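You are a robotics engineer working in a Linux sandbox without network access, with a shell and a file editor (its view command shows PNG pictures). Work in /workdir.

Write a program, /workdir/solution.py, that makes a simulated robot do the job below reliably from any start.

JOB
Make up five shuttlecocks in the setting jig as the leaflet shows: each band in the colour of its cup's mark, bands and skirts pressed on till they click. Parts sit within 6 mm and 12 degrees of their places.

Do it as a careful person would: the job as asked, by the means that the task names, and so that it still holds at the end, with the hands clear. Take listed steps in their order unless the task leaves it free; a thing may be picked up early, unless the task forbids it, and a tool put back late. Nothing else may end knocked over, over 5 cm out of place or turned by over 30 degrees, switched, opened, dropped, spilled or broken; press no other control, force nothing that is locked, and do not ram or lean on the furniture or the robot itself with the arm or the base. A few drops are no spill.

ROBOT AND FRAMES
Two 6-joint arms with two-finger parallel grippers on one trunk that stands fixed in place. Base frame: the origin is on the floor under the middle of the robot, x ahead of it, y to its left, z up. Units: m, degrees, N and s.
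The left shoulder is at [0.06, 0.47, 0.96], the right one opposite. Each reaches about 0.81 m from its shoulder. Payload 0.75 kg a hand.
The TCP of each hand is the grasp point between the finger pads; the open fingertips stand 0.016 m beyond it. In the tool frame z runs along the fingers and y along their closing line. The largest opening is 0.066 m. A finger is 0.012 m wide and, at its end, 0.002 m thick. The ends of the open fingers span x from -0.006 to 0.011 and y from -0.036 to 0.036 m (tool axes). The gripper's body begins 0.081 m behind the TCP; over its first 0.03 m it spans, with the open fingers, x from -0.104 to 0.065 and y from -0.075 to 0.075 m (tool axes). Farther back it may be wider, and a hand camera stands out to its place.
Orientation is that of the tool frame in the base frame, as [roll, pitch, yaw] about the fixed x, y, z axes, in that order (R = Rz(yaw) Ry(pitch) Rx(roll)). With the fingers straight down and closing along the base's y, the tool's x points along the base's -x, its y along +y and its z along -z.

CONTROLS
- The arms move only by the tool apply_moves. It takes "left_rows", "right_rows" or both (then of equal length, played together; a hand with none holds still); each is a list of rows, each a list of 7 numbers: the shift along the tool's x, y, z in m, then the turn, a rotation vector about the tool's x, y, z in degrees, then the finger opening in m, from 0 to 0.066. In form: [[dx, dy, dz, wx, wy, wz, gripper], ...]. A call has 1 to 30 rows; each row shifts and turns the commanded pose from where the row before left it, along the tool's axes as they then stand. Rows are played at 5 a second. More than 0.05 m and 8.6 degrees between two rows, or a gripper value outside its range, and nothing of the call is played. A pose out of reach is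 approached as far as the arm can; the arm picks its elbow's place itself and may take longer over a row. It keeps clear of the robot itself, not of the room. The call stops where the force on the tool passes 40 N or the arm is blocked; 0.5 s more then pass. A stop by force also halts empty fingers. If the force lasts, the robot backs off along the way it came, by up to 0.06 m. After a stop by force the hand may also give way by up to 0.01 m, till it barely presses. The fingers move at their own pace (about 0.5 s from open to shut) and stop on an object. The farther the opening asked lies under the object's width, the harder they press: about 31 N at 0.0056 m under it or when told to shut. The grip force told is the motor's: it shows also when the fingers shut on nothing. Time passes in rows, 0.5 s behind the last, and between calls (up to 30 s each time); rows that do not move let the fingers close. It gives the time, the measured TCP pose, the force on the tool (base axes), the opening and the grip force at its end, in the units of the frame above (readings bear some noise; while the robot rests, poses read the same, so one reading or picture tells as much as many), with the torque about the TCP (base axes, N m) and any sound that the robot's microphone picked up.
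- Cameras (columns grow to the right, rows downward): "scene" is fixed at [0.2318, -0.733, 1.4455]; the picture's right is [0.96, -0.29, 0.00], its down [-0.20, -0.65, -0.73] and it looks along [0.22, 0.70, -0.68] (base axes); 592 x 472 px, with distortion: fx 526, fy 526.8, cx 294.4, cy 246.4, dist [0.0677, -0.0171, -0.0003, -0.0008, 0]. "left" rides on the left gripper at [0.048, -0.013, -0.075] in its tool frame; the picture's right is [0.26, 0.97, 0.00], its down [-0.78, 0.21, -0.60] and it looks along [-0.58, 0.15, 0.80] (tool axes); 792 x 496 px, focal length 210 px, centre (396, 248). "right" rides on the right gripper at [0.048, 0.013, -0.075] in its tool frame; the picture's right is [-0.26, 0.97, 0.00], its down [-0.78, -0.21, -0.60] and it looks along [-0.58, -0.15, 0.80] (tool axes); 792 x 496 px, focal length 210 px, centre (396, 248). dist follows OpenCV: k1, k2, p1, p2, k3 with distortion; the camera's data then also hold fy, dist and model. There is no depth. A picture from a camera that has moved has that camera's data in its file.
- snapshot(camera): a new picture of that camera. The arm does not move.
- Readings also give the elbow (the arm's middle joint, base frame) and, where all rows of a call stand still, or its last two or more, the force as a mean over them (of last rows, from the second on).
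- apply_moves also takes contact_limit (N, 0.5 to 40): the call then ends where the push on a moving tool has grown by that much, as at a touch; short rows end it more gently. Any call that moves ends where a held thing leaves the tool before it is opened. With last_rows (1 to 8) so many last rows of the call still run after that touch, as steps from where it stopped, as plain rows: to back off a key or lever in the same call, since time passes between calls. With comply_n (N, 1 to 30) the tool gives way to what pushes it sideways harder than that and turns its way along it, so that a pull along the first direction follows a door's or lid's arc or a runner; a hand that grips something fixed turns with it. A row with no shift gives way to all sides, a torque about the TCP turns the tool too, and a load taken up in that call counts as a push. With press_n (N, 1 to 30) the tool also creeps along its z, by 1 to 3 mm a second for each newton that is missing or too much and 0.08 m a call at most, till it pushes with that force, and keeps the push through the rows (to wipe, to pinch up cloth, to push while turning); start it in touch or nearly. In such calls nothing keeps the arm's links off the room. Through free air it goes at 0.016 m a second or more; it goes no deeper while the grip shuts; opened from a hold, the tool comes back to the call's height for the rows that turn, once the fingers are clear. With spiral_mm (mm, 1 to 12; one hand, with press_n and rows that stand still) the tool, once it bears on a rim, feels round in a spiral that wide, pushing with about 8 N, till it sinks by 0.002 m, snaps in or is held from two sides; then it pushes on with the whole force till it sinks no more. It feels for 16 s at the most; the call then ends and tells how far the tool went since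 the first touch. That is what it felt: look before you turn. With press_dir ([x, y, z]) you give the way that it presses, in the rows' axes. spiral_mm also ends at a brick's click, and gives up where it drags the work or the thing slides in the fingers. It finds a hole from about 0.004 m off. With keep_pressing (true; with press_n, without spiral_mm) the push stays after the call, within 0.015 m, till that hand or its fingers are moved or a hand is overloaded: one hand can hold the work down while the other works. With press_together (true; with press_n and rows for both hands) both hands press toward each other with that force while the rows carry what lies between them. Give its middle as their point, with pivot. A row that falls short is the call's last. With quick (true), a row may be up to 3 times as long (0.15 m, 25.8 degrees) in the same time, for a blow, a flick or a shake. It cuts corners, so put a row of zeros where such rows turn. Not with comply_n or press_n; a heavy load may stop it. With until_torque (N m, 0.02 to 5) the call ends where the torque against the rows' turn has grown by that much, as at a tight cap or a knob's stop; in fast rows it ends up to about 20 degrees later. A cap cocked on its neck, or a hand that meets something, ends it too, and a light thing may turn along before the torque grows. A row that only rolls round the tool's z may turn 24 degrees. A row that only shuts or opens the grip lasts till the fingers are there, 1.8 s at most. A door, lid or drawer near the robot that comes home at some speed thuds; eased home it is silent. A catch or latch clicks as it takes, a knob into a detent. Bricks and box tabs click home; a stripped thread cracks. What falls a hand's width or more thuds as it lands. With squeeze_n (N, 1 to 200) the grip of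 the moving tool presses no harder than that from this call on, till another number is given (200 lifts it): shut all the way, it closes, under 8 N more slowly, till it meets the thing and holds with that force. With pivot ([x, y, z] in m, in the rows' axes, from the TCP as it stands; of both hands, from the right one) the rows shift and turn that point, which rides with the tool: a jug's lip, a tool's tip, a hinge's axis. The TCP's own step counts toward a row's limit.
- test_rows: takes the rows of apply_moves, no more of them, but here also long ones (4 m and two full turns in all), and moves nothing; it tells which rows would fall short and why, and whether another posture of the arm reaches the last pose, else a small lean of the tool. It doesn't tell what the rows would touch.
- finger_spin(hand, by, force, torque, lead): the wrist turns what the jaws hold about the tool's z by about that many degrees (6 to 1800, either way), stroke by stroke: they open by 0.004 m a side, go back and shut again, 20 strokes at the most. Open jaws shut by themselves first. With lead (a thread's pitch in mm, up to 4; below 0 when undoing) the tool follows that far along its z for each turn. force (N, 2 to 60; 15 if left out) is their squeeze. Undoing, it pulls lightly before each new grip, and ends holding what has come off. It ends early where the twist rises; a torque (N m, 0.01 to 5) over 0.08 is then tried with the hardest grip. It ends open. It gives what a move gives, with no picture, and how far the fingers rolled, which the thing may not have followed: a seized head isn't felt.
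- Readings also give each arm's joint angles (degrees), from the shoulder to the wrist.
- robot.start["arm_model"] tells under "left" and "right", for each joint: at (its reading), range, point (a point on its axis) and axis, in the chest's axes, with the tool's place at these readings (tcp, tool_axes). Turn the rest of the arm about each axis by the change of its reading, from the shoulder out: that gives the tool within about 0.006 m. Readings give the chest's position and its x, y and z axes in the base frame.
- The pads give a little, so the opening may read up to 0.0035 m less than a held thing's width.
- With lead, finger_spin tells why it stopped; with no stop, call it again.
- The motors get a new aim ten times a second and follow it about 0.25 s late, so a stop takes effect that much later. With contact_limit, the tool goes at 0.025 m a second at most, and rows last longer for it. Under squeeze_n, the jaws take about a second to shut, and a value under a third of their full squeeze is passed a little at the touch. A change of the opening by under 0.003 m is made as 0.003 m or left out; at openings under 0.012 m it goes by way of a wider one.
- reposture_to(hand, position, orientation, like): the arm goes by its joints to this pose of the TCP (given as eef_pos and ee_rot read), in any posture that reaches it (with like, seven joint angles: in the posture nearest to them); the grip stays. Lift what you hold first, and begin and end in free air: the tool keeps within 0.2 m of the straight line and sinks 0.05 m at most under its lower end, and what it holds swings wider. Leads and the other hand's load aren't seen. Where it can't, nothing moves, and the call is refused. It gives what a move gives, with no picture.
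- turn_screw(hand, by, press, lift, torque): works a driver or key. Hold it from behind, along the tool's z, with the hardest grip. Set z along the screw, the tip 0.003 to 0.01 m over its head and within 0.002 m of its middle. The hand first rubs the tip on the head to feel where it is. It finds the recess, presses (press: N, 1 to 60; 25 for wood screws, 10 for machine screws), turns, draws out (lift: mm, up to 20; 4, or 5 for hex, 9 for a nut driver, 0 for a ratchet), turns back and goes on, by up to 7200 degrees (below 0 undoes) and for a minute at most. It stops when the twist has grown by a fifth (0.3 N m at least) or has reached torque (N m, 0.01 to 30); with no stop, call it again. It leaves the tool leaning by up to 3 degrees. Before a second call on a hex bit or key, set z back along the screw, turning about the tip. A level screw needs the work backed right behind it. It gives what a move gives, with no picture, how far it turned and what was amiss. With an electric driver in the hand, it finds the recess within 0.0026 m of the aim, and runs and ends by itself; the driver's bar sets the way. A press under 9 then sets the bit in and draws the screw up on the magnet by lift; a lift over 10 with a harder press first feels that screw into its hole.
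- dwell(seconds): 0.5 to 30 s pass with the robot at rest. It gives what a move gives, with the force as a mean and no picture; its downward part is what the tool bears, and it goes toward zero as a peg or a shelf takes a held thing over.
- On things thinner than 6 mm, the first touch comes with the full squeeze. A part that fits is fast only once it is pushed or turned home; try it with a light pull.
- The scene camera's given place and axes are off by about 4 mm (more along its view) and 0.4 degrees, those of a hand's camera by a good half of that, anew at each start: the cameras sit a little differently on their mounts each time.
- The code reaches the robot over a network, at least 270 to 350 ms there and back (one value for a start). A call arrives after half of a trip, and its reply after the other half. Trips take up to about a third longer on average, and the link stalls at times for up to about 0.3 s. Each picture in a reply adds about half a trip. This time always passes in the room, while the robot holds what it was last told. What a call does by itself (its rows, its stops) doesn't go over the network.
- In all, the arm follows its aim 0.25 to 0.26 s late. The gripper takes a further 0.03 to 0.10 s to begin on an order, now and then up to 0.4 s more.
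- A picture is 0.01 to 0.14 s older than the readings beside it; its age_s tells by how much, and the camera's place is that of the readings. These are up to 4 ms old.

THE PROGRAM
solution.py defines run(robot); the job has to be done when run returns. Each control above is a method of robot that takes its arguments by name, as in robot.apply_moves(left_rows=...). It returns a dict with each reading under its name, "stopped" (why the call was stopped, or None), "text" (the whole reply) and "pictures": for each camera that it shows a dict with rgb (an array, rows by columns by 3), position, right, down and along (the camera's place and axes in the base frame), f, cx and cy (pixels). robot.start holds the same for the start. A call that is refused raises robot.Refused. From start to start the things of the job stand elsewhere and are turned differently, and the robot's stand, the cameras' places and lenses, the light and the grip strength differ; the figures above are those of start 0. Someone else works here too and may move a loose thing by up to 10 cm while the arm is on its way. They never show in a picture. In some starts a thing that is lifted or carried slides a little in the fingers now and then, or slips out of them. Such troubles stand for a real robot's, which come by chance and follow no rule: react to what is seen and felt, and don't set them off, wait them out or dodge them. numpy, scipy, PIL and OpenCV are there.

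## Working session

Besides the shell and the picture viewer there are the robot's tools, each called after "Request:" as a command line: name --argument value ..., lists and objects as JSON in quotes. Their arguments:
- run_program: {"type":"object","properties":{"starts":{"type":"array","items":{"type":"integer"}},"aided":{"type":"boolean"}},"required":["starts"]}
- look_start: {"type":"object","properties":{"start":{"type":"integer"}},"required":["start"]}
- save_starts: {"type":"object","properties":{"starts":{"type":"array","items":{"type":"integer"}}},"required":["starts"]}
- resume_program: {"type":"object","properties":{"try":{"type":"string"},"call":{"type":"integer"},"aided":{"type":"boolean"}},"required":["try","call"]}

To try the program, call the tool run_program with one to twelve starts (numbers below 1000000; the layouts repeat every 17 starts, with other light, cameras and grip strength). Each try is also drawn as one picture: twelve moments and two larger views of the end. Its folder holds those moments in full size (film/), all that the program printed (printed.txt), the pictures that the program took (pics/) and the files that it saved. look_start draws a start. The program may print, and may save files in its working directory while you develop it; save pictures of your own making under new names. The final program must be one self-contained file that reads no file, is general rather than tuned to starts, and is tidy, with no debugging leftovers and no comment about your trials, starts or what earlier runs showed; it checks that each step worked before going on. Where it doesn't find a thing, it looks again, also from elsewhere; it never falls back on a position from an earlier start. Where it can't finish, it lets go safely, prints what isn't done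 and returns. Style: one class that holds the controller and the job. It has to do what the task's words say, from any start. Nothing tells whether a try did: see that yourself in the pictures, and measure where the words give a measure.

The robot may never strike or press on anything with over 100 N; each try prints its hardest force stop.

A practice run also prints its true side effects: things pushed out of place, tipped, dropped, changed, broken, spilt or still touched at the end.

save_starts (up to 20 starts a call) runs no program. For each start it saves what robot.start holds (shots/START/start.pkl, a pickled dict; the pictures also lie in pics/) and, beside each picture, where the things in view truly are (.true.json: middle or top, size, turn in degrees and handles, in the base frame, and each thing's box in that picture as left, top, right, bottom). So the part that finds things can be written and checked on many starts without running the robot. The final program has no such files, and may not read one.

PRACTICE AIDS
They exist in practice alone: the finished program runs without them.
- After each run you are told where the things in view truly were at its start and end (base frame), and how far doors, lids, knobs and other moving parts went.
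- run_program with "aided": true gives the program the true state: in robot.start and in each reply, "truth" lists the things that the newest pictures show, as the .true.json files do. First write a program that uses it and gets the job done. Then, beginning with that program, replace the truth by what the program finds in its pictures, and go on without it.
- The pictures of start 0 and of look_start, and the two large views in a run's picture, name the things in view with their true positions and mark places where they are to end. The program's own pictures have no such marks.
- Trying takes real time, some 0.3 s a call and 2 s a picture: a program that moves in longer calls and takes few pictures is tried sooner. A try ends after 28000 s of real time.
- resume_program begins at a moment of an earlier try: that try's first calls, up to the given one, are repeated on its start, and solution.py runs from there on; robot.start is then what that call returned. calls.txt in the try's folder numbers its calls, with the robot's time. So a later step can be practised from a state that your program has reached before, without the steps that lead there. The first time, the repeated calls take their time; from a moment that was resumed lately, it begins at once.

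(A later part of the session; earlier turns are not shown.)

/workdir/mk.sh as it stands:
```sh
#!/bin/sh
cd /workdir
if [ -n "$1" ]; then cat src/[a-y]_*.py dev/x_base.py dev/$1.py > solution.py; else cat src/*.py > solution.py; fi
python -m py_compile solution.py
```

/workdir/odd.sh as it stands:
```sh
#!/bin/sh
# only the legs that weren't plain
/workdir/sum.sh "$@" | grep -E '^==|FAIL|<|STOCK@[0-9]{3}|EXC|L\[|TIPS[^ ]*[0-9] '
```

```bash
cd /workdir && cat src/h_work.py src/z_run.py; cat dev/x_base.py dev/x6.py dev/x8.py
```

```text
    # ------------------------------------------------------------ picking up, putting down and pressing

    def undisturbed(self, arm):
        """Whether the loose cones round the hand still stand where they are believed to."""
        near = [cone for cone in self.loose('cone') if cone is not arm.load and apart(cone.pose, self.tool(arm)) < 170]
        matches = [self.recheck([arm.view], copy(cone)) for cone in near]
        return not any(match.shown > 30 and match.quality < FAINT for match in matches)

    def rise(self, arm, height):
        """Lifts the hand straight up, and makes sure of its command if a move has been cut short."""
        done = self.move(arm, lifted(self.tool(arm), height + 30 * arm.adrift), 4)
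        if arm.adrift:
            self.reposture(arm, forward(arm.joints))
        return done

    def holds(self, arm):
        return arm.load is not None and arm.width > .4 * arm.grasp.width

    def pick(self, arm, part, grasp, tool):
        """Takes a part up; on the way down it checks twice that the part is still there."""
        self.use(arm)
        arm.opening = grasp.opening
        tips = apply(tool, hand_shape(arm.opening))[:, 2].min()
        gate = max(body(part)[:, 2].max() - tips, 4) + 2
        aside = grasp.aside * (tool @ grasp.held)[:3, 0] * (tilt_of(part.pose) < 35 * DEG)
        for step, height in ((self.travel, max(88 - tips, gate + 16)), (self.move, gate + 3)):
            if not step(arm, pose(aside + height * UP) @ tool):
                return False
            before = part.pose
            if self.recheck([self.look(arm)], part).quality < FAINT or not self.undisturbed(arm):
                return False
            tool = carried_along(tool, before, part.pose)
        arm.view = None
        if aside.any():
            ready = self.move(arm, pose(aside + 4 * UP) @ tool, 3) and self.descend(arm, pose(aside) @ tool, 2, 1)
        else:
            ready = self.descend(arm, tool, gate + 2, .7 if arm.opening == OPEN else 2)
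        for _ in range(4):
            ready = ready and self.move(arm, lifted(tool, 1.5 if aside.any() else 2.5), 2) and self.descend(arm, tool, .2, .7)
            if self.tool(arm)[2, 3] > tool[2, 3] - 2.2 and apart(self.tool(arm), tool) < 2:
                break
        if not (ready and self.grip(arm, 0) and -6 < arm.width - grasp.width < 3.5):
            return False
        part.pose = tool @ grasp.held
        arm.load, arm.held, arm.grasp = part, inverse(self.tool(arm)) @ part.pose, grasp
        arm.held[1, 3] -= apply(arm.held, grasp.height * UP)[1]
        return self.rise(arm, 10) and self.holds(arm)

    def check_load(self, arm):
        """Looks how the part sits in the fingers and takes that over if it has slid; tells how far it has risen."""
        view, part, before = self.look(arm), arm.load, arm.held
        shift, degrees = KINDS[part.kind].blur
        doubt = wobble(arm.grasp.height, arm.held[:3, :3].T, (2, .3, 2), (2, 4, 1))
        near, far = (fit([(view, inverse(arm.camera) @ arm.held)], scale * doubt, part_outline(part.kind, part.colour))
                     for scale in (1, 9))
        match = far if far.hits > 1.3 * near.hits else near
        if match.quality > FAINT and (length(match.step[:3]) > shift or length(match.step[3:5]) > degrees * DEG):
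            arm.held = arm.held @ nudge(match.step)
        return (self.tool(arm) @ (arm.held - before))[2, 3]

    def press(self, arm, goal, gate, most):
        """Feeds the tool down to a pose, pushing harder wherever it sticks; tells how far above that pose it ends.

        It pushes only lightly where it sticks high up, and gives up where the tool is drawn aside.
        """
        going = self.move(arm, lifted(goal, gate + 4), 3) and self.descend(arm, goal, gate, .6)
        push, above = 0, self.tool(arm)[2, 3] - goal[2, 3]
        while going and push <= (most if above < gate / 2 else 3) and above > -gate / 2 and not self.clicked:
            going = self.push_step(arm, lifted(goal, above - 1.4), push)
            if not going or apart(self.tool(arm), goal) > 3.5:
                break
            sunk = above - (self.tool(arm)[2, 3] - goal[2, 3])
            above, push = above - sunk, push + min(push + 1, 3) if sunk < .6 else push * (sunk < 2.2 or push > 3)
        if going:
            self.push_step(arm, self.tool(arm))
        return above

    def put(self, arm, place, cup=None):
        """Sets the held part down at a pose and tells whether it stays there; a band is pressed on at once."""
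        part, entry, self.clicked = arm.load, KINDS[arm.load.kind].entry, False
        snug = part.kind != 'cone' and any(apart(place, seat) < 2 for seat in self.seats(part.kind))
        planned, slack = place @ inverse(arm.held), .35 * entry if snug else 8
        if not self.travel(arm, lifted(planned, entry + 14)):
            return False
        for offset in NUDGES:
            self.check_load(arm)
            goal = pose((*offset, 0)) @ place @ inverse(arm.held)
            joints = self.joints_for(arm, goal)
            if tilt_of(inverse(planned) @ goal) > 18 * DEG or (np.clip(joints, *STOPS) != joints).any():
                return False
            above = self.press(arm, goal, entry + 1, 27 if part.kind == 'band' and cup is not None else 3)
            if part.kind == 'skirt':
                above += self.check_load(arm)
            if self.clicked or above < slack or not self.holds(arm):
                break
            self.rise(arm, max(entry + 8 - above, 4))
        else:
            return False
        self.release(arm)
        part.pose = place
        if self.clicked and place[2, 3] > KINDS['cork'].height:
            part.cup = int(length(CUPS - place[:2, 3]).argmin())
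        return part.kind == 'band' and cup is not None or self.recheck([self.look(arm)], part).quality > LIKELY

    def release(self, arm):
        """Opens the fingers and lifts them off whatever is between them."""
        if arm.opening < 8:
            self.grip(arm, arm.width + 12)
        arm.load = None
        self.rise(arm, 20)

    def let_go(self, arm):
        """Sets whatever a hand still holds down on a free place, tilted as it may be, and lifts the open hand clear."""
        if self.holds(arm):
            kind, heights = arm.load.kind, self.heights(arm.load)
            maps = with_margins(heights)
            ways = [self.prices([arm.grasp], place, maps) + (tilt_of(place),) for place in self.free_places(kind, True)]
            ways = [(price[arm.side, 0] + 3 * tilt, tools[arm.side, 0]) for price, tools, tilt in ways]
            for price, tool in sorted(ways, key=lambda way: way[0])[:3]:
                place = tool @ arm.grasp.held
                if tilt_of(inverse(arm.grasp.held) @ arm.held) > 10 * DEG:
                    place = resting(heights, kind, apply(place, [KINDS[kind].bulk * UP])[:, :2], (tool @ arm.held)[:3, :3])[0]
                if np.isfinite(price) and self.holds(arm) and self.rise(arm, 10):
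                    self.put(arm, place)
        if self.holds(arm):
            clearance = gap(heights, apply(self.tool(arm) @ arm.held, KINDS[kind].shape))
            self.press(arm, lifted(self.tool(arm), -clearance), 8, 1)
        if arm.load:
            arm.view = None
        self.release(arm)

    def press_home(self, part, cup):
        """Presses a band or skirt that sits on its cork; tells whether it has clicked."""
        maps = with_margins(self.heights(part, *(other for other in self.parts if other.cup == cup)))
        price, tools = self.prices(PRESSES[part.kind], in_jig(part.kind, cup), maps, RESERVE)
        side, way = np.unravel_index((price + [[.5 * arm.parked] for arm in self.arms]).argmin(), price.shape)
        arm, tool, gate, self.clicked = self.arms[side], tools[side, way], 16 if part.kind == 'skirt' else 7, False
        if np.isinf(price[side, way]):
            return False
        self.use(arm)
        arm.opening = PRESSES[part.kind][way].opening
        if self.travel(arm, lifted(tool, gate + 16)):
            self.look(arm)
            self.press(arm, tool, gate, 33)
            self.grip(arm, .6 * arm.opening)
        self.rise(arm, gate + 20)
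        arm.view = None
        if not self.clicked:
            self.failures.append(tool)
        return self.clicked

    # ------------------------------------------------------------ the job

    def carry_out(self, leg):
        """Does one leg and tells whether it worked; if not, what is still held goes back or to a free place."""
        arm, part = leg.arm, leg.part
        picked = self.pick(arm, part, leg.grasp, leg.tool)
        if picked and self.put(arm, leg.place, leg.cup):
            return True
        if arm.load is None or self.holds(arm):
            self.failures.append(leg.place @ inverse(leg.grasp.held) if picked else leg.tool)
        self.let_go(arm)
        return False

    def advance(self, kind, cup):
        """Does the next thing that a step of the leaflet calls for; tells whether that worked."""
        for arm in self.arms:
            arm.view = None
        parts = [part for part in self.loose() if (part.kind, part.colour) == self.wanted(kind, cup)]
        for part in parts:
            if sits(part, in_jig(kind, cup)):
                if kind not in PRESSES or self.press_home(part, cup):
                    part.pose, part.cup = in_jig(kind, cup), cup
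                return part.cup == cup
        leg = parts and self.next_leg(parts, cup)
        return leg and self.carry_out(leg)

    def complete(self, kind, cup):
        """Works at one step of the leaflet till it is done; after a setback the table is looked over anew."""
        effort = 0
        while self.next_for(cup) == kind:
            if effort > 18:
                raise RuntimeError(f'no {kind} could be fitted in cup {cup + 1}')
            effort += 1
            if not self.advance(kind, cup):
                effort += 2
                self.survey([arm.view for arm in self.arms if arm.view])

    def work(self):
        """Goes through the leaflet, and again if the closing look finds a part out of its place."""
        self.survey(self.find_bearings())
        for _ in range(3):
            for kind, cup in STEPS:
                self.complete(kind, cup)
            if self.inspect([self.look_at(cup, 170) for cup in CUPS[::-2]]):
                return
            self.survey([])
        raise RuntimeError('not all parts stay in their places')

    def finish(self):
        """Empties the hands, takes them clear of the work and tells what is left to do."""
        for arm in self.arms:
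            try:
                if arm.load:
                    self.let_go(arm)
                if not arm.parked:
                    self.park(arm)
            except (RuntimeError, self.robot.Refused) as error:
                print(f'The {arm.name} arm could not be parked: {error}')
        done = [(part.kind, part.cup) for part in self.parts]
        left = [f'the {kind} of cup {cup + 1}' for kind, cup in STEPS if (kind, cup) not in done]
        print(f'Not done: {", ".join(left)}.' if left else 'All five shuttlecocks are made up.')


def run(robot):
    job = ShuttleJob(robot)
    try:
        job.work()
    except (RuntimeError, robot.Refused) as error:
        print(f'Giving up: {error}')
    finally:
        job.finish()


import pickle, time, traceback, resource
from PIL import Image
np.set_printoptions(suppress=True, linewidth=250, precision=1)
class Spy:
    def __init__(s, robot):
        s.r = robot; s.start = robot.start; s.Refused = robot.Refused; s.n = 0; s.truth = robot.start.get('truth'); s.pic = None
    def __getattr__(s, k):
        f = getattr(s.r, k)
        def g(**kw):
            s.n += 1
            r = f(**kw)
            if r.get('truth'): s.truth = r['truth']
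            if k == 'snapshot':
                s.pic = {a: b for a, b in r['pictures'][kw['camera']].items() if a != 'rgb'}
                Image.fromarray(np.uint8(r['pictures'][kw['camera']]['rgb'])).save('p%04d.jpg' % s.n, quality=96, subsampling=0)
            return r
        return g
LAST = [None]; FITS = []; _fit = fit
def fit(*a):
    LAST[0] = _fit(*a); FITS.append(LAST[0]); return LAST[0]
def brief(T): return '%s/%.0f' % (T[:3, 3], tilt_of(T) / DEG)
class X(ShuttleJob):
    def __init__(s, robot):
        s.log = []; s.txt = open('log.txt', 'w'); s.tag = ''; s.t0 = time.time()
        super().__init__(Spy(robot))
    def say(s, *a):
        print('[%d]' % s.robot.n, *a, file=s.txt, flush=True)
    def note(s, reply):
        s.reply = reply
        ex = [l[:200] for l in reply['text'].split('\n') if l and not l.startswith(('left_', 'right_', 'clock', 'chest', 'left joints allow', 'right joints allow', 'stops so far'))]
        if s.robot.n and (ex or reply['stopped']): s.say('TEXT', reply['stopped'] and 'STOP', ex)
        return super().note(reply)
    def force(s, arm): return np.array(s.reply[arm.name + '_wrist_force']) @ about_z(arm.joints[0])
    def follow(s, arm, legs, pace):
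        r = super().follow(arm, legs, pace); Z = about_z(arm.joints[0])
        s.say('go', arm.name[0], 'at', s.tool(arm)[:3, 3], 'err', between(s.tool(arm, legs[-1][-1]), s.tool(arm))[:3] @ Z, 'top %.0f' % s.tool(arm, np.concatenate(legs))[:, 2, 3].max(), 'w %.1f' % arm.width)
        return r
    def grip(s, arm, opening, **kw):
        r = super().grip(arm, opening, **kw)
        s.say('grip', arm.name[0], '%.0f' % opening, 'w %.1f' % arm.width, s.reply[arm.name + '_grasp_force'], 'at', s.tool(arm)[:3, 3])
        return r
    def scene(s):
        v = super().scene(); s.log.append(dict(kind='scene', n=s.robot.n, pic=s.robot.pic, pose=v.pose, truth=s.robot.truth, tag=s.tag)); return v
    def look(s, arm):
        T0 = s.tool(arm)
        v = super().look(arm); m = LAST[0]; e = between(T0, s.tool(arm)); Z = about_z(arm.joints[0]); v.n = s.robot.n
        s.say('look', arm.name[0], s.tag, 'innov', e[:3] @ Z, e[3:] @ Z / DEG, m.hits, '%.2f' % m.quality)
        s.log.append(dict(kind='look', hand=arm.name, tag=s.tag, n=s.robot.n, pic=s.robot.pic, q=arm.joints, pose=v.pose, camera=arm.camera, T0=T0, hits=m.hits, quality=m.quality, width=arm.width, truth=s.robot.truth, station=s.station, errors=arm.errors, table=v.table,
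                          held=arm.held if arm.load else None, load=arm.load and dict(vars(arm.load)), parts=[dict(vars(p)) for p in s.parts], leaflet=s.leaflet))
        return v
    def push_step(s, arm, goal, push=0.):
        s.most = max(getattr(s, 'most', 0), push); r = super().push_step(arm, goal, push); Z = about_z(arm.joints[0])
        s.say('push', '%.0f' % push, 'z %.1f' % s.tool(arm)[2, 3], 'err', between(goal, s.tool(arm))[:3] @ Z, 'Fz %.0f' % s.force(arm)[2], 'w %.1f' % arm.width)
        return r
    def true_of(s, part):
        if not hasattr(s, 'org'): s.org = np.r_[np.round((s.station[:2, 3] - (35, 0)) / 50) * 50 + (35, 0), 740]
        c = apply(part.pose, KINDS[part.kind].height / 2 * UP)
        T = [(np.array(t['centre']) * 1000 - s.org - c, t.get('tilt', 0)) for t in s.robot.truth or [] if part.kind in t['name'] and 'centre' in t]
        if not T: return ''
        d, t = min(T, key=lambda x: length(x[0])); return 'true %s/%d' % (d, t) if length(d) < 40 else ''
    def survey(s, views):
        s.tag = 'survey'; s.say('SURVEY'); s.quiet = True
        super().survey(views); s.quiet = False
        s.say('STOCK', 'missing', list(s.missing().elements()), [(p.kind, brief(p.pose), s.true_of(p)) for p in s.loose() if not any(np.allclose(p.pose, q) for q in seats_for(p.kind))])
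    def refine(s, views, part, *a):
        b = part.pose; m = super().refine(views, part, *a)
        if not s.quiet and m.shown: s.say('refine', part.kind, brief(b), 'step', m.step[:3], m.step[3:5] / DEG, 'q %.2f/%d' % (m.quality, m.shown), s.true_of(part))
        return m
    def pick(s, arm, part, grasp, tool):
        s.tag = part.kind + ' pick'; s.say('PICK', arm.name, part.kind, part.colour or '', brief(part.pose), 'grasp %.0f' % (180 - tilt_of(grasp.held) / DEG), 'q', (s.joints_for(arm, tool) / DEG).round())
        r = super().pick(arm, part, grasp, tool)
        if not r: s.say('PICK FAILED')
        return r
    def check_load(s, arm):
        h = arm.held; del FITS[:]; r = super().check_load(arm); m = FITS[-1] if FITS[-1].hits > 1.3 * FITS[-2].hits else FITS[-2]
        before = s.true_of(SimpleNamespace(kind=arm.load.kind, pose=s.tool(arm) @ h))
        s.say('LOAD', apply(nudge(m.step), arm.grasp.height * UP) - arm.grasp.height * UP, m.step[3:5] / DEG, 'q %.2f' % m.quality, 'w %.1f' % arm.width, before, '' if arm.held is h else 'SLID ' + s.true_of(SimpleNamespace(kind=arm.load.kind, pose=s.tool(arm) @ arm.held)))
        return r
    def inspect(s, views):
        q = s.quiet; s.quiet = False; r = super().inspect(views); s.quiet = q
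        if not r: s.say('NOTE inspection failed')
        return r
    def press_home(s, part, cup):
        s.tag = 'press'; r = super().press_home(part, cup); arm = [a for a in s.arms if not a.parked]
        if arm: s.robot.snapshot(camera=arm[0].name); s.say('HOME', arm[0].name[0].upper() + '%.0f' % (180 - tilt_of(s.tool(arm[0])) / DEG), 'ok' if r else 'FAILED', s.true_of(SimpleNamespace(kind=part.kind, pose=in_jig(part.kind, cup))))
        return r
    def press(s, arm, goal, *a):
        s.most = 0; n = s.robot.n; r = super().press(arm, goal, *a); s.say('PRESS' if arm.load else 'PRESS TIPS', s.robot.n - n, 'calls', 'above %.1f' % r, 'push', s.most, 'click', s.clicked, 'w %.1f' % arm.width); return r
    def put(s, arm, place, cup=None):
        part = arm.load; s.tag = part.kind + ' put'; s.say('PUT', cup, brief(place), 'q', (s.joints_for(arm, place @ inverse(arm.held)) / DEG).round())
        r = super().put(arm, place, cup); s.say('PUT', 'ok' if r else 'FAILED', s.true_of(SimpleNamespace(kind=part.kind, pose=place)) if part.kind != 'band' else ''); return r
    def main(s):
        try: s.go()
        except Exception as e: print(repr(e)); s.say(traceback.format_exc())
        pickle.dump(s.log, open('log.pkl', 'wb')); print('calls', s.robot.n, 'clock', s.reply['clock'], 'cpu %.0f real %.0f' % (time.process_time(), time.time() - s.t0), 'MB', resource.getrusage(0).ru_maxrss // 1000)
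class X1(X):
    def go(s):
        try: s.work()
        finally: s.finish()
def run(robot): X1(robot).main()
class Dropper(Spy):
    armed = None; late = False
    def __getattr__(s, k):
        g = Spy.__getattr__(s, k)
        if k != 'apply_moves' or s.armed is None: return g
        def h(**kw):
            (key, rows), = kw.items(); w, s.armed = s.armed, None
            at = int(s.rng.integers(max(min(6, len(rows) - 1), (len(rows) - 10) * s.late), max(len(rows) - 3, min(7, len(rows)))))
            r = g(**{key: rows[:at] + [row[:6] + [min(.066, w / 1000 + .012)] for row in rows[at:at + 3]]})
            r = g(**{key: [[0] * 7] * 2})
            return {**r, 'stopped': 'drop', 'text': r['text'] + '\nDROPPED in row %d of %d' % (at, len(rows))}
        return h
class X1(X):
    def __init__(s, robot):
        super().__init__(robot); s.robot = Dropper(robot); s.robot.rng = np.random.default_rng(int(abs(robot.start['left_eef_pos'][0]) * 1e4)); s.fresh = True; s.dropped = []
    def put(s, arm, place, cup=None):
        if s.robot.rng.random() < RATE[arm.load.kind] and not any(p is arm.load for p in s.dropped) and s.fresh: s.robot.armed = arm.width; s.fresh = False
        return super().put(arm, place, cup)
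    def complete(s, kind, cup):
        s.fresh = True; super().complete(kind, cup)
    def go(s):
        try: s.work()
        finally: s.finish()
RATE = dict(cork=.4, band=.3, skirt=.35, cone=.3)
def run(robot): X1(robot).main()
```

```bash
cd /workdir && ./mk.sh x6 && cp -r src old/src_023 && cat dev/lib.py dev/cases.py && cat sum.sh od2.sh at.sh
```

```text
import pickle,glob,time,sys,json,os
_src=''.join(open(f).read() for f in sorted(glob.glob('/workdir/src/[a-y]_*.py')));open('/tmp/all.py','w').write(_src);exec(compile(_src,'/tmp/all.py','exec'))
sys.path.insert(0,'/workdir/dev'); from mont import mont
from PIL import Image
np.set_printoptions(suppress=True,linewidth=250,precision=2)
def looks(run): return [dict(l,run=run) for l in pickle.load(open(f'/workdir/runs/{run}/log.pkl','rb')) if l.get('kind') in ('look','scene')]
import functools
@functools.lru_cache(None)
def picmap(run):
    ns=[int(x.split()[0]) for x in open(f'/workdir/runs/{run}/calls.txt') if 'snapshot' in x]
    fs=sorted((f for f in glob.glob(f'/workdir/runs/{run}/pics/*.png') if not os.path.basename(f).startswith('000')),key=lambda f:int(os.path.basename(f).split('_')[0]))
    return dict(zip(ns,fs))
def raw(l):
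    f=glob.glob(f"/workdir/runs/{l['run']}/p{l['n']:04d}.*") or [picmap(l['run'])[l['n']]]
    return np.array(Image.open(f[0]).convert('RGB'))
def getview(l):
    rgb=raw(l)
    v=develop(dict(l.get('pic') or dict(f=209.6,cx=396,cy=248),rgb=rgb),l.get('table')); v.pose=l['pose']; v.raw=rgb; v.n=l['n']
    if l['kind']=='scene':
        m=fit([(v,np.eye(4))],spread([4,4,7],[.5*DEG]*3),station_outline(v.pose)); v.pose=v.pose@inverse(nudge(m.step)); v.raw=v.rgb.astype(np.uint8); return v
    T=v.pose@inverse(l['camera'])
    return covered(v,[apply(T,h) for h in hand_hulls(l['width'])])
def side_view(v,xy,zr=(-5,35),hw=22,res=.1):
    "resample on the vertical plane through xy facing the camera"
    e=v.pose[:3,3];d=unit(np.r_[xy-e[:2],0]);t=np.cross(d,UP)
    Z,U=np.mgrid[zr[1]:zr[0]:-res,-hw:hw:res]
    P=np.r_[xy,0]+U[...,None]*t+Z[...,None]*UP
    uv=project(v,apply(inverse(v.pose),P)).astype(np.float32)
    return cv2.remap(v.raw,uv,None,cv2.INTER_CUBIC)
def gaze(v,p,half=25,size=380,gamma=.7):
    "virtual camera looking at p; returns image and projector"
    e=v.pose[:3,3];z=unit(p-e);x=unit(np.cross(z,UP));y=np.cross(z,x);k=size/2/half*length(p-e)
    B,A=np.mgrid[:size,:size]-(size-1)/2
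    P=e+100*(z+A[...,None]/k*x+B[...,None]/k*y)
    im=cv2.remap(v.raw,project(v,apply(inverse(v.pose),P)).astype(np.float32),None,cv2.INTER_CUBIC)
    im=(255*(im/255)**gamma).astype(np.uint8)
    def pr(Q):
        Q=Q-e; return np.stack([Q@x/(Q@z),Q@y/(Q@z)],-1)*k+(size-1)/2
    return im,pr
def ring(r,z,n=48): a=np.arange(n)*2*np.pi/n; return np.c_[r*np.cos(a),r*np.sin(a),np.full(n,z)]
def dots(im,uv,c=(255,0,0),r=1):
    for u in uv: cv2.circle(im,tuple(int(round(x*8)) for x in np.clip(u,-5000,5000)),int(r*8),c,-1,cv2.LINE_AA,3)

def overlay(v,T,kind,colour=None,size=260,text=''):
    im,pr=gaze(v,apply(T,(0,0,KINDS[kind].height/2)),22 if kind in('cork','band') else 50,size)
    e=part_outline(kind,colour)(v,inverse(v.pose)@T)
    if len(e.pixels)>4:
        off,found=find_edges(v,e,2);P=apply(T,e.points);good=found&(abs(off)<1.5*e.sigma)
        dots(im,pr(P[good]),(255,255,0),.8);dots(im,pr(P[~good]),(255,0,255),.8)
    cv2.putText(im,text,(3,13),0,.42,(255,255,0)); return im
ORG={0:(385,0),11:(385,0),3:(435,50),7:(435,50),13:(435,50),16:(435,50),6:(335,-100)}
def origin(n): return np.array([*ORG.get(n%17,(335,-50)),740.])
def scene(n):
    p=pickle.load(open(f'/workdir/shots/{n}/start.pkl','rb'))['pictures']['scene'];v=develop(p)
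    v.pose=pose(np.array(p['position'])*1000-origin(n),np.array([p[a] for a in('right','down','along')]).T);v.raw=v.rgb.astype(np.uint8);return v

def fake_job():
    j=ShuttleJob.__new__(ShuttleJob); j.ground=station_heights(); j.parts=[]; j.marks=[]; j.leaflet=None; return j
def truth_parts(truth,n):
    return [(t['name'],np.array(t['centre'])*1000-origin(n),t.get('tilt',0)) for t in truth or [] if any(k in t['name'] for k in KINDS) and 'centre' in t and 'tray' not in t['name']]
def start_of(run): return int(run.split('start')[1])

def centre(p): return apply(p.pose,KINDS[p.kind].height/2*UP)
def surveyed(run):
    L=looks(run); return L[[l['kind'] for l in L].index('look'):]

def job_at(run,n):
    "the job as it stood at the first look from call n on"
    L=looks(run);l=next(l for l in L if l['n']>=n and l['kind']=='look');j=fake_job();j.failures=[];j.station=l['station'];j.marks=['green','blue','red','blue','green']
    j.arms=[SimpleNamespace(name=k,errors=[x for x in L if x.get('hand')==k and x['n']<=l['n']][-1]['errors']) for k in SHOULDER]
    j.find_surroundings([getview(x) for x in surveyed(run) if x['n']<=34]);j.parts=[SimpleNamespace(**p) for p in l['parts']];return j
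def brief(T): return '%s/%.0f'%(T[:3,3].round(1),tilt_of(T)/DEG)

def job_log(run,n):
    "the job as it stood at the first look from call n on, without pictures"
    L=looks(run);l=next(l for l in L if l['n']>=n and l['kind']=='look');j=fake_job();j.failures=[];j.station=l['station'];j.marks=['green','blue','red','blue','green']
    j.arms=[SimpleNamespace(name=k,load=None,errors=[x for x in L if x.get('hand')==k and x['n']<=l['n']][-1]['errors']) for k in SHOULDER]
    x,y,_=np.moveaxis(apply(inverse(l['leaflet']),GROUND),-1,0);j.leaflet=l['leaflet']
    j.ground=np.maximum(station_heights(),np.clip(1.74*(x+8),0,262)*(abs(y)<222)*(x<220)).astype(np.float32)
    j.parts=[SimpleNamespace(**p) for p in l['parts']];return j
from lib import *
def cases(runs=None):
    out=[]
    for run in runs or sorted(os.path.basename(r) for r in glob.glob('/workdir/runs/023*')):
        L=[dict(l,run=run) for l in pickle.load(open(f'/workdir/runs/{run}/log.pkl','rb'))]
        out+=[dict(c,looks=L[c['first']:c['last']]) for c in L if c['kind']=='case']
    return [dict(c,i=i) for i,c in enumerate(sorted(out,key=lambda c:c['what'][0]))]
def job_case(c):
    j=fake_job();j.marks=['green','blue','red','blue','green'];j.leaflet=c['leaflet'];j.parts=[SimpleNamespace(**p) for p in c['parts']]
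    x,y,_=np.moveaxis(apply(inverse(j.leaflet),GROUND),-1,0);j.ground=np.maximum(station_heights(),np.clip(1.74*(x+8),0,262)*(abs(y)<222)*(x<220)).astype(np.float32)
    L=[l for l in c['looks'] if l['kind']=='look'];j.station=L[0]['station'];j.failures=[]
    j.arms=[SimpleNamespace(name=k,load=None,errors=[x for x in L if x['hand']==k][-1]['errors']) for k in SHOULDER]
    return j
if __name__=='__main__':
    ims=[]
    for c in cases():
        if c['what'][0] in sys.argv[1:]:
            v=getview(c['looks'][-2]);im,pr=gaze(v,c['centre'],30 if c['what'][0] in('band','cork') else 60,190)
            cv2.putText(im,'%d %s t%d z%.0f'%(c['i'],c['what'][1] or '',c['truth'].get('tilt',0),c['centre'][2]),(3,13),0,.45,(255,255,0));ims.append(im)
    mont(ims,'/workdir/pics/a.png',6)
#!/bin/sh
# one line per leg; plain legs are short unless V=1
python - "$@" <<'P'
import sys,re,os
def show(cur):
    plain = cur.count(' L[')==1+('skirt' in cur) and not re.search(r'FAIL|<|STOCK|EXC',cur)
    m=re.search(r'ok T\[(.*?)\]/(\d+)',cur)
    if m and (max(abs(float(x)) for x in m.group(1).split())>2.1 or int(m.group(2))>3): plain=False
    if plain and not os.environ.get('V'): cur=re.sub(r' L\[.*? (P-?\d|ok)',r' \1',cur).replace('0. ','0 ')
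    print(cur)
for run in sys.argv[1:]:
    print('==',run);cur=''
    for l in open(f'/workdir/runs/{run}/log.txt'):
        l=re.sub(r'\s+',' ',l).replace('[ ','[').replace(' ]',']').strip();m=re.match(r'\[(\d+)\] (.*)',l)
        if not m: continue
        n,t=m.groups()
        if t.startswith('PICK ') and 'FAILED' not in t:
            if cur: show(cur)
            cur=n+' '+re.sub(r'\.\d*','',t[5:].split(' q ')[0]).replace('left','L').replace('right','R').replace('grasp ','g').replace(']/0',']')
        elif t.startswith('PUT') and '[' in t and ' q ' in t: cur+=' >'+(t.split()[1] if 'None' not in t else re.sub(r'\.\d*','',t[9:].split('/')[0]))
        elif t.startswith('LOAD'): cur+=' L'+re.sub(r'(\d\.\d)\d',r'\1',t[5:]).replace('true ','T').replace('q ','q').replace('w ','w')
        elif t.startswith('PRESS'): x=t.replace('TIPS ','').split();cur+=' %s%s/%s%s'%('TIPS' if 'TIPS' in t else 'P',x[4],x[6],'!' if x[8]=='True' else '')
        elif t.startswith('TEXT'): cur+='' if t=="TEXT None ['heard: snap']" else ' <%s %s>'%(n,t[5:150].replace("'",'').replace('STOP [','').replace('; the commanded pose is now the measured one',''))
        elif t.startswith(('PUT','PICK','HOME')): cur+=' '+t[4:].replace('true ','T')
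        elif t.startswith('NOTE'): cur+=' <'+t[5:]+'>'
        elif t.startswith('STOCK'): cur+=' STOCK@'+n+t[5:t.index(']')+1]+' '+' '.join(re.sub(r"\.\d*|'",'',x) for x in re.findall(r"\('\w+', '\[.*?\)",t) if 'cone' not in x or ']/0' not in x)
        elif t.startswith('Traceback'): cur+=' EXC'
    show(cur)
P
#!/bin/sh
# short form of odd.sh
/workdir/odd.sh "$@" | sed -E 's/ L\[[^]]*\] \[[^]]*\]//g; s/missing \[\] //g; s/true //g; s/ in row [0-9]+ of [0-9]+\]//g; s/stopped in row [0-9]+ \([a-z]+ hand\): //g; s/the force on the tool passed its limit at ([0-9]+ N)[^>]*/\1/g; s/ w[0-9.]+ (T[^ ]* [^ ]* [^ ]* )?SLID( T[^]]*\]\/[0-9]+)?/ SLID/g; s/, \)/)/g' | cut -c1-${W:-420}
#!/bin/sh
/workdir/lg.sh $1 | awk -v a=$2 -v b=$3 '{n=substr($1,2)+0; if(n>=a&&n<=b)print}' | cut -c1-${4:-150}
```

Request:
run_program --starts '[102,103,105,108,109,111,115,118]'

```text
start 102: the program ran to its end; ended at 2139 s after 879 calls; force stops 0; side effects: none; picture: runs/024_start102/film.png
truly, at the start (base frame, m): blank cork middle [0.385, 0.216, 0.757], turned -90.0 degrees; setting cone middle [0.596, -0.178, 0.775], turned 155.0 degrees; blank cork middle [0.385, 0.168, 0.757], turned -90.0 degrees; setting cone middle [0.568, -0.29, 0.775], turned -10.0 degrees; blank cork middle [0.385, 0.12, 0.757], turned -90.0 degrees; setting cone middle [0.45, -0.42, 0.775], turned -102.0 degrees; blank cork middle [0.385, 0.072, 0.757], turned -90.0 degrees; setting cone middle [0.446, -0.029, 0.775], turned -48.0 degrees; blank cork middle [0.385, 0.024, 0.757], turned -90.0 degrees; setting cone middle [0.497, -0.321, 0.775], turned -50.0 degrees; green speed band middle [0.385, -0.17, 0.759], turned 90.0 degrees; glued skirt middle [0.478, 0.265, 0.76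], turned 47.0 degrees; blue speed band middle [0.385, -0.074, 0.759], turned 90.0 degrees; glued skirt middle [0.54, 0.308, 0.781], turned 90.0 degrees; red speed band middle [0.385, -0.266, 0.759], turned 90.0 degrees; glued skirt middle [0.405, 0.392, 0.781], turned 90.0 degrees
truly, at the end (base frame, m): setting cone middle [0.515, 0.02, 0.816], turned 131.0 degrees; setting cone middle [0.515, 0.104, 0.816], turned 4.0 degrees; setting cone middle [0.515, -0.148, 0.816], turned -78.0 degrees; setting cone middle [0.515, 0.188, 0.816], turned -36.0 degrees; setting cone middle [0.515, -0.064, 0.816], turned -27.0 degrees; glued skirt middle [0.515, 0.188, 0.799], turned -74.0 degrees; blue speed band middle [0.515, 0.104, 0.768], turned -177.0 degrees; glued skirt middle [0.515, 0.02, 0.799], turned 77.0 degrees; glued skirt middle [0.515, 0.104, 0.799], turned 42.0 degrees; glued skirt middle [0.515, -0.064, 0.799], turned 147.0 degrees; green speed band middle [0.515, 0.188, 0.768], turned 91.0 degrees; glued skirt middle [0.515, -0.148, 0.799], turned 35.0 degrees; used frame middle [0.436, -0.563, 0.757], turned 70.0 degrees; used cork middle [0.427, -0.588, 0.753], turned 70.0 degrees; used cork middle [0.545, -0.518, 0.753], turned -55.0 degrees; used frame middle [0.56, -0.539, 0.757], turned -55.0 degrees
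All five shuttlecocks are made up.
calls 879 clock 2139.1 cpu 60 real 2575 MB 349

start 103: the program ran to its end; ended at 2524 s after 1038 calls; force stops 0; side effects: none; picture: runs/024_start103/film.png
truly, at the start (base frame, m): blank cork middle [0.335, 0.166, 0.757], turned -90.0 degrees; setting cone middle [0.592, -0.209, 0.775], turned -96.0 degrees; blank cork middle [0.335, 0.118, 0.757], turned -90.0 degrees; setting cone middle [0.392, -0.291, 0.775], turned -61.0 degrees; blank cork middle [0.335, 0.07, 0.757], turned -90.0 degrees; setting cone middle [0.563, -0.405, 0.775], turned 138.0 degrees; blank cork middle [0.335, 0.022, 0.757], turned -90.0 degrees; setting cone middle [0.585, -0.108, 0.775], turned 31.0 degrees; blank cork middle [0.335, -0.026, 0.757], turned -90.0 degrees; setting cone middle [0.622, -0.308, 0.775], turned -14.0 degrees; green speed band middle [0.335, -0.22, 0.759], turned 90.0 degrees; glued skirt middle [0.4, 0.258, 0.781], turned 90.0 degrees; blue speed band middle [0.335, -0.124, 0.759], turned 90.0 degrees; glued skirt middle [0.49, 0.258, 0.781], turned 90.0 degrees; red speed band middle [0.335, -0.316, 0.759], turned 90.0 degrees; glued skirt middle [0.355, 0.342, 0.781], turned 90.0 degrees
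truly, at the end (base frame, m): setting cone middle [0.465, -0.03, 0.816], turned -72.0 degrees; setting cone middle [0.466, 0.137, 0.816], turned -13.0 degrees; setting cone middle [0.465, -0.114, 0.817], turned 161.0 degrees; setting cone middle [0.465, 0.054, 0.816], turned 42.0 degrees; setting cone middle [0.465, -0.198, 0.817], turned 10.0 degrees; green speed band middle [0.465, -0.198, 0.768], turned 82.0 degrees; glued skirt middle [0.465, 0.054, 0.799], turned 65.0 degrees; blue speed band middle [0.465, 0.054, 0.768], turned -171.0 degrees; glued skirt middle [0.465, -0.114, 0.799], turned 101.0 degrees; red speed band middle [0.465, -0.03, 0.768], turned 102.0 degrees; glued skirt middle [0.465, 0.138, 0.799], turned 84.0 degrees; blue speed band middle [0.465, -0.114, 0.768], turned 98.0 degrees; glued skirt middle [0.465, -0.03, 0.799], turned 72.0 degrees; green speed band middle [0.465, 0.138, 0.768], turned 78.0 degrees; glued skirt middle [0.465, -0.198, 0.799], turned 43.0 degrees; red tape gun middle [0.464, 0.534, 0.769], turned 10.0 degrees
truly, parts that move: brown carton right bottom flap turns from 90 (shut) to 0 (open) degrees: -0 at the start, -0 to -0 on the way, -0 at the end; brown carton right wall turns from 90 (shut) to 0 (open) degrees: 2 at the start, 2 to 2 on the way, 2 at the end
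All five shuttlecocks are made up.
calls 1038 clock 2523.6 cpu 65 real 2986 MB 349

start 105: the program ran to its end; ended at 2706 s after 1079 calls; force stops 0; side effects: none; picture: runs/024_start105/film.png
truly, at the start (base frame, m): blank cork middle [0.435, 0.266, 0.757], turned -90.0 degrees; setting cone middle [0.669, 0.176, 0.775], turned 62.0 degrees; blank cork middle [0.435, 0.218, 0.757], turned -90.0 degrees; setting cone middle [0.377, -0.277, 0.775], turned 101.0 degrees; blank cork middle [0.435, 0.17, 0.757], turned -90.0 degrees; setting cone middle [0.663, -0.051, 0.775], turned 115.0 degrees; blank cork middle [0.435, 0.122, 0.757], turned -90.0 degrees; setting cone middle [0.692, -0.276, 0.775], turned 158.0 degrees; blank cork middle [0.435, 0.074, 0.757], turned -90.0 degrees; setting cone middle [0.45, -0.324, 0.775], turned -146.0 degrees; green speed band middle [0.435, -0.12, 0.759], turned 90.0 degrees; glued skirt middle [0.5, 0.358, 0.781], turned 90.0 degrees; blue speed band middle [0.435, -0.024, 0.759], turned 90.0 degrees; glued skirt middle [0.59, 0.358, 0.781], turned 90.0 degrees; red speed band middle [0.435, -0.216, 0.759], turned 90.0 degrees; glued skirt middle [0.455, 0.442, 0.781], turned 90.0 degrees
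truly, at the end (base frame, m): setting cone middle [0.566, 0.238, 0.817], turned 60.0 degrees; setting cone middle [0.565, -0.098, 0.816], turned 114.0 degrees; setting cone middle [0.565, 0.154, 0.816], turned 80.0 degrees; setting cone middle [0.565, 0.07, 0.816], turned -128.0 degrees; setting cone middle [0.567, -0.013, 0.817], turned -72.0 degrees; glued skirt middle [0.565, 0.154, 0.799], turned 42.0 degrees; blue speed band middle [0.565, 0.154, 0.768], turned -174.0 degrees; glued skirt middle [0.565, 0.07, 0.799], turned 61.0 degrees; red speed band middle [0.565, 0.07, 0.768], turned 108.0 degrees; glued skirt middle [0.566, 0.238, 0.799], turned 66.0 degrees; blue speed band middle [0.565, -0.014, 0.768], turned 134.0 degrees; glued skirt middle [0.566, -0.013, 0.799], turned 86.0 degrees; green speed band middle [0.565, 0.238, 0.768], turned 126.0 degrees; glued skirt middle [0.565, -0.098, 0.799], turned 76.0 degrees; used frame middle [0.486, -0.513, 0.757], turned 70.0 degrees; used cork middle [0.477, -0.538, 0.753], turned 70.0 degrees
All five shuttlecocks are made up.
calls 1079 clock 2705.6 cpu 95 real 3208 MB 356

start 108: the program ran to its end; ended at 2055 s after 847 calls; force stops 0; side effects: none; picture: runs/024_start108/film.png
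truly, at the start (base frame, m): blank cork middle [0.335, 0.116, 0.757], turned -90.0 degrees; setting cone middle [0.281, -0.227, 0.775], turned -133.0 degrees; blank cork middle [0.335, 0.068, 0.757], turned -90.0 degrees; setting cone middle [0.552, -0.266, 0.775], turned -66.0 degrees; blank cork middle [0.335, 0.02, 0.757], turned -90.0 degrees; setting cone middle [0.419, -0.324, 0.775], turned -157.0 degrees; blank cork middle [0.335, -0.028, 0.757], turned -90.0 degrees; setting cone middle [0.57, -0.087, 0.775], turned 148.0 degrees; blank cork middle [0.335, -0.076, 0.757], turned -90.0 degrees; setting cone middle [0.331, -0.504, 0.775], turned 104.0 degrees; green speed band middle [0.335, -0.27, 0.759], turned 90.0 degrees; glued skirt middle [0.4, 0.208, 0.781], turned 90.0 degrees; blue speed band middle [0.335, -0.174, 0.759], turned 90.0 degrees; glued skirt middle [0.49, 0.208, 0.781], turned 90.0 degrees; red speed band middle [0.335, -0.366, 0.759], turned 90.0 degrees; glued skirt middle [0.355, 0.292, 0.781], turned 90.0 degrees
truly, at the end (base frame, m): setting cone middle [0.465, -0.08, 0.816], turned -145.0 degrees; setting cone middle [0.465, 0.004, 0.816], turned -18.0 degrees; setting cone middle [0.465, -0.164, 0.816], turned -145.0 degrees; setting cone middle [0.465, 0.089, 0.817], turned 161.0 degrees; setting cone middle [0.465, -0.248, 0.817], turned 140.0 degrees; green speed band middle [0.465, -0.248, 0.768], turned 79.0 degrees; glued skirt middle [0.465, 0.004, 0.799], turned 49.0 degrees; blue speed band middle [0.465, 0.004, 0.768], turned 87.0 degrees; glued skirt middle [0.465, -0.08, 0.799], turned 43.0 degrees; red speed band middle [0.465, -0.08, 0.768], turned 112.0 degrees; glued skirt middle [0.465, -0.164, 0.799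], turned -2.0 degrees; blue speed band middle [0.465, -0.164, 0.768], turned 102.0 degrees; glued skirt middle [0.465, 0.088, 0.799], turned 82.0 degrees; green speed band middle [0.465, 0.088, 0.768], turned 77.0 degrees; glued skirt middle [0.465, -0.248, 0.799], turned 5.0 degrees; red tape gun middle [0.464, 0.484, 0.769], turned 10.0 degrees
All five shuttlecocks are made up.
calls 847 clock 2054.8 cpu 55 real 2418 MB 347

start 109: the program ran to its end; ended at 3390 s after 1332 calls; force stops 1, the hardest at 40 N; side effects: none; picture: runs/024_start109/film.png
truly, at the start (base frame, m): blank cork middle [0.435, 0.266, 0.757], turned -90.0 degrees; setting cone middle [0.376, 0.033, 0.775], turned -13.0 degrees; blank cork middle [0.435, 0.218, 0.757], turned -90.0 degrees; setting cone middle [0.598, -0.274, 0.775], turned -154.0 degrees; blank cork middle [0.435, 0.17, 0.757], turned -90.0 degrees; setting cone middle [0.695, -0.171, 0.775], turned -97.0 degrees; blank cork middle [0.435, 0.122, 0.757], turned -90.0 degrees; setting cone middle [0.606, -0.173, 0.775], turned -11.0 degrees; blank cork middle [0.435, 0.074, 0.759], turned -177.0 degrees; setting cone middle [0.51, -0.152, 0.775], turned 100.0 degrees; green speed band middle [0.435, -0.12, 0.759], turned 90.0 degrees; glued skirt middle [0.5, 0.358, 0.781], turned 90.0 degrees; blue speed band middle [0.435, -0.024, 0.759], turned 90.0 degrees; glued skirt middle [0.59, 0.358, 0.781], turned 90.0 degrees; red speed band middle [0.435, -0.216, 0.759], turned 90.0 degrees; glued skirt middle [0.455, 0.442, 0.781], turned 90.0 degrees
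truly, at the end (base frame, m): setting cone middle [0.565, 0.238, 0.816], turned 11.0 degrees; setting cone middle [0.565, -0.097, 0.816], turned -132.0 degrees; setting cone middle [0.565, 0.07, 0.817], turned -108.0 degrees; setting cone middle [0.565, -0.014, 0.816], turned -11.0 degrees; setting cone middle [0.565, 0.154, 0.816], turned 126.0 degrees; green speed band middle [0.565, -0.098, 0.768], turned 90.0 degrees; glued skirt middle [0.565, -0.014, 0.799], turned -18.0 degrees; glued skirt middle [0.565, 0.154, 0.799], turned 29.0 degrees; red speed band middle [0.565, 0.07, 0.768], turned 127.0 degrees; glued skirt middle [0.565, 0.238, 0.799], turned 66.0 degrees; blue speed band middle [0.565, -0.014, 0.768], turned 127.0 degrees; glued skirt middle [0.565, 0.07, 0.799], turned 54.0 degrees; green speed band middle [0.565, 0.238, 0.768], turned 126.0 degrees; glued skirt middle [0.565, -0.098, 0.799], turned 26.0 degrees; used frame middle [0.486, -0.513, 0.757], turned 70.0 degrees; used cork middle [0.477, -0.538, 0.753], turned 70.0 degrees
All five shuttlecocks are made up.
calls 1332 clock 3390.3 cpu 143 real 4119 MB 350

start 111: the program ran to its end; ended at 2357 s after 998 calls; force stops 0; side effects: none; picture: runs/024_start111/film.png
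truly, at the start (base frame, m): blank cork middle [0.335, 0.166, 0.757], turned -90.0 degrees; setting cone middle [0.562, 0.002, 0.775], turned 139.0 degrees; blank cork middle [0.335, 0.118, 0.757], turned -90.0 degrees; setting cone middle [0.523, -0.381, 0.775], turned 63.0 degrees; blank cork middle [0.335, 0.07, 0.757], turned -90.0 degrees; setting cone middle [0.554, -0.134, 0.775], turned -34.0 degrees; blank cork middle [0.335, 0.022, 0.757], turned -90.0 degrees; setting cone middle [0.458, -0.287, 0.775], turned 165.0 degrees; blank cork middle [0.335, -0.026, 0.757], turned -90.0 degrees; setting cone middle [0.53, -0.065, 0.775], turned 93.0 degrees; green speed band middle [0.335, -0.22, 0.759], turned 90.0 degrees; glued skirt middle [0.4, 0.258, 0.781], turned 90.0 degrees; blue speed band middle [0.335, -0.124, 0.759], turned 90.0 degrees; glued skirt middle [0.49, 0.258, 0.781], turned 90.0 degrees; red speed band middle [0.335, -0.316, 0.759], turned 90.0 degrees; glued skirt middle [0.355, 0.342, 0.781], turned 90.0 degrees
truly, at the end (base frame, m): setting cone middle [0.465, -0.114, 0.816], turned 104.0 degrees; setting cone middle [0.465, -0.03, 0.816], turned 98.0 degrees; setting cone middle [0.465, 0.054, 0.817], turned -58.0 degrees; setting cone middle [0.465, 0.138, 0.817], turned -159.0 degrees; setting cone middle [0.465, -0.198, 0.816], turned 69.0 degrees; green speed band middle [0.465, -0.198, 0.768], turned 73.0 degrees; glued skirt middle [0.465, 0.054, 0.799], turned 58.0 degrees; blue speed band middle [0.465, 0.054, 0.768], turned 171.0 degrees; glued skirt middle [0.465, -0.114, 0.799], turned 81.0 degrees; red speed band middle [0.465, -0.03, 0.768], turned 98.0 degrees; glued skirt middle [0.465, 0.138, 0.799], turned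 86.0 degrees; blue speed band middle [0.465, -0.114, 0.768], turned 98.0 degrees; glued skirt middle [0.465, -0.03, 0.799], turned 75.0 degrees; green speed band middle [0.465, 0.138, 0.768], turned 78.0 degrees; glued skirt middle [0.465, -0.198, 0.799], turned 32.0 degrees; red tape gun middle [0.464, 0.534, 0.769], turned 10.0 degrees
All five shuttlecocks are made up.
calls 998 clock 2357.0 cpu 62 real 2789 MB 345

start 115: the program ran to its end; ended at 2600 s after 1022 calls; force stops 0; side effects: none; picture: runs/024_start115/film.png
truly, at the start (base frame, m): blank cork middle [0.434, 0.279, 0.763], turned 32.0 degrees; setting cone middle [0.675, -0.302, 0.775], turned 64.0 degrees; blank cork middle [0.435, 0.218, 0.757], turned -90.0 degrees; setting cone middle [0.68, -0.107, 0.775], turned -76.0 degrees; blank cork middle [0.435, 0.17, 0.757], turned -90.0 degrees; setting cone middle [0.563, -0.18, 0.775], turned -37.0 degrees; blank cork middle [0.435, 0.122, 0.757], turned -90.0 degrees; setting cone middle [0.505, -0.069, 0.775], turned -140.0 degrees; blank cork middle [0.435, 0.074, 0.757], turned -90.0 degrees; setting cone middle [0.553, -0.309, 0.775], turned -8.0 degrees; green speed band middle [0.435, -0.12, 0.759], turned 90.0 degrees; glued skirt middle [0.5, 0.358, 0.781], turned 90.0 degrees; blue speed band middle [0.435, -0.024, 0.759], turned 90.0 degrees; glued skirt middle [0.59, 0.358, 0.781], turned 90.0 degrees; red speed band middle [0.435, -0.216, 0.759], turned 90.0 degrees; glued skirt middle [0.455, 0.442, 0.781], turned 90.0 degrees
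truly, at the end (base frame, m): setting cone middle [0.565, -0.014, 0.816], turned 88.0 degrees; setting cone middle [0.565, 0.07, 0.817], turned -86.0 degrees; setting cone middle [0.565, 0.154, 0.816], turned -13.0 degrees; setting cone middle [0.565, 0.238, 0.816], turned -107.0 degrees; setting cone middle [0.565, -0.098, 0.817], turned 16.0 degrees; green speed band middle [0.565, -0.098, 0.768], turned 80.0 degrees; glued skirt middle [0.565, 0.154, 0.799], turned 40.0 degrees; blue speed band middle [0.565, 0.154, 0.768], turned -180.0 degrees; glued skirt middle [0.565, -0.014, 0.799], turned 126.0 degrees; glued skirt middle [0.565, 0.238, 0.799], turned 65.0 degrees; glued skirt middle [0.565, 0.07, 0.799], turned 69.0 degrees; green speed band middle [0.565, 0.238, 0.768], turned 130.0 degrees; glued skirt middle [0.565, -0.098, 0.799], turned 17.0 degrees; used frame middle [0.486, -0.513, 0.757], turned 70.0 degrees; used cork middle [0.477, -0.538, 0.753], turned 70.0 degrees; used cork middle [0.595, -0.468, 0.753], turned -55.0 degrees
All five shuttlecocks are made up.
calls 1022 clock 2600.0 cpu 64 real 3105 MB 345

start 118: the program ran to its end; ended at 2667 s after 1051 calls; force stops 0; side effects: none; picture: runs/024_start118/film.png
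truly, at the start (base frame, m): blank cork middle [0.437, 0.279, 0.763], turned -173.0 degrees; setting cone middle [0.583, -0.367, 0.775], turned -59.0 degrees; blank cork middle [0.435, 0.218, 0.757], turned -90.0 degrees; setting cone middle [0.489, -0.016, 0.775], turned 92.0 degrees; blank cork middle [0.435, 0.17, 0.757], turned -90.0 degrees; setting cone middle [0.665, -0.076, 0.775], turned -167.0 degrees; blank cork middle [0.435, 0.122, 0.757], turned -90.0 degrees; setting cone middle [0.688, -0.367, 0.775], turned -131.0 degrees; blank cork middle [0.435, 0.074, 0.757], turned -90.0 degrees; setting cone middle [0.587, -0.23, 0.775], turned -128.0 degrees; green speed band middle [0.435, -0.12, 0.759], turned 90.0 degrees; glued skirt middle [0.5, 0.358, 0.781], turned 90.0 degrees; blue speed band middle [0.435, -0.024, 0.759], turned 90.0 degrees; glued skirt middle [0.59, 0.358, 0.781], turned 90.0 degrees; red speed band middle [0.435, -0.216, 0.759], turned 90.0 degrees; glued skirt middle [0.455, 0.442, 0.781], turned 90.0 degrees
truly, at the end (base frame, m): setting cone middle [0.565, -0.098, 0.817], turned -34.0 degrees; setting cone middle [0.565, 0.238, 0.816], turned 118.0 degrees; setting cone middle [0.565, 0.07, 0.816], turned -34.0 degrees; setting cone middle [0.565, -0.014, 0.816], turned -95.0 degrees; setting cone middle [0.565, 0.154, 0.816], turned -103.0 degrees; green speed band middle [0.565, -0.098, 0.768], turned 78.0 degrees; glued skirt middle [0.565, 0.154, 0.799], turned 42.0 degrees; blue speed band middle [0.565, 0.154, 0.768], turned 171.0 degrees; glued skirt middle [0.565, 0.07, 0.799], turned 65.0 degrees; red speed band middle [0.565, 0.07, 0.768], turned 96.0 degrees; glued skirt middle [0.565, 0.238, 0.799],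 turned 66.0 degrees; blue speed band middle [0.565, -0.014, 0.768], turned 37.0 degrees; glued skirt middle [0.565, -0.014, 0.799], turned 91.0 degrees; green speed band middle [0.565, 0.238, 0.768], turned 126.0 degrees; glued skirt middle [0.565, -0.098, 0.799], turned 53.0 degrees; used frame middle [0.486, -0.513, 0.757], turned 70.0 degrees
All five shuttlecocks are made up.
calls 1051 clock 2666.6 cpu 59 real 3119 MB 345
```

```bash
cd /workdir && W=330 ./od2.sh $(ls runs | grep ^024) ; grep -h "heard" runs/024*/log.txt | sed -E 's/^\[[0-9]+\] //' | sort | uniq -c
```

```text
== 024_start102
== 024_start103
650 R skirt [130 20 25] g15 >3 q0.3 SLID P2.5/3 q0.3 SLID q0.3 SLID P3.6/3 q0.3 SLID q0.3 SLID P-0.1/3 q0.3 SLID ok TIPS1.5/12!  R8 ok
733 L skirt [110 392 7] g21 >2 q0.4 SLID P-0.0/3 q0.4 SLID ok TIPS11.3/3  R14 FAILED STOCK@808 (skirt, [130 20 25]/0) TIPS1.0/12!  R16 ok
838 L skirt [65 308 7] g8 >1 q0.4 SLID P3.7/3 q0.5 SLID q0.4 w60.0 P0.5/3 q0.4 SLID ok TIPS1.3/21!  L8 ok
== 024_start105
583 R skirt [130 20 25] g48 >4 q0.2 SLID P-2.8/3 q0.2 SLID FAILED STOCK@658 (skirt, [90 -207 8]/71)
658 R skirt [90 -207 8]/71 g27  FAILED STOCK@688 (skirt, [81 -277 8]/71)
== 024_start108
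== 024_start109
294 L cork [9 36 21]/101 g56  FAILED STOCK@331 (band, [118 26 37]/30) (cork, [-1 26 32]/168)
331 L cork [-1 26 32]/168 g120  FAILED STOCK@377 (cork, [-11 27 21]/103)
436 R cork [0 24 6] g21  FAILED STOCK@473 
473 R cork [0 24 6] g21 <479 40 N>  FAILED STOCK@507 
713 R skirt [130 20 25] g48 >4 q0.2 SLID P2.7/3 q0.2 SLID FAILED STOCK@784 (skirt, [126 -147 29]/11)
958 L skirt [155 308 7] g8 >1 q0.4 SLID P0.1/3 q0.4 SLID q0.4 SLID P1.2/3 q0.3 SLID q0.4 w61.6 P2.1/3 q0.3 SLID q0.3 SLID P3.3/3 q0.4 SLID q0.3 SLID P2.6/3 q0.3 SLID q0.3 SLID P1.7/3 q0.4 SLID FAILED >[65 308 7] q0.5 SLID P-1.2/3 q0.6 SLID ok STOCK@1096 
== 024_start111
548 L skirt [200 392 7] g21 >[130 20 25] q0.5 SLID P3.9/3 q0.5 SLID q0.5 w61.9 P0.6/3 q0.5 SLID ok
737 L skirt [110 392 7] g21 >2 q0.4 SLID P2.5/3 q0.5 SLID q0.5 w60.0 P-0.4/3 q0.4 SLID ok TIPS0.9/15!  R15 ok
== 024_start115
660 L skirt [110 392 7] g21 >2 q0.4 w62.1 P4.3/3 q0.5 SLID q0.5 w61.8 P0.5/3 q0.5 SLID ok TIPS2.5/9!  L21 ok
723 L skirt [65 308 7] g8 >1 q0.5 SLID P4.0/3 q0.5 SLID q0.5 SLID P1.0/3 q0.5 SLID ok TIPS0.4/15!  L15 ok
862 R cone [245 -156 0] g48 >2 q0.4 SLID FAILED >[57 75 0] q0.8 SLID FAILED >[55 48 2] q0.6 w16.2 P-0.7/3 ok STOCK@922 
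== 024_start118
531 R band green [0 -170 16] g21 >4 q0.7 w25.7 P5.2/3 q0.7 w25.7 P-0.1/12! ok
     80 TEXT None ['heard: snap']
```

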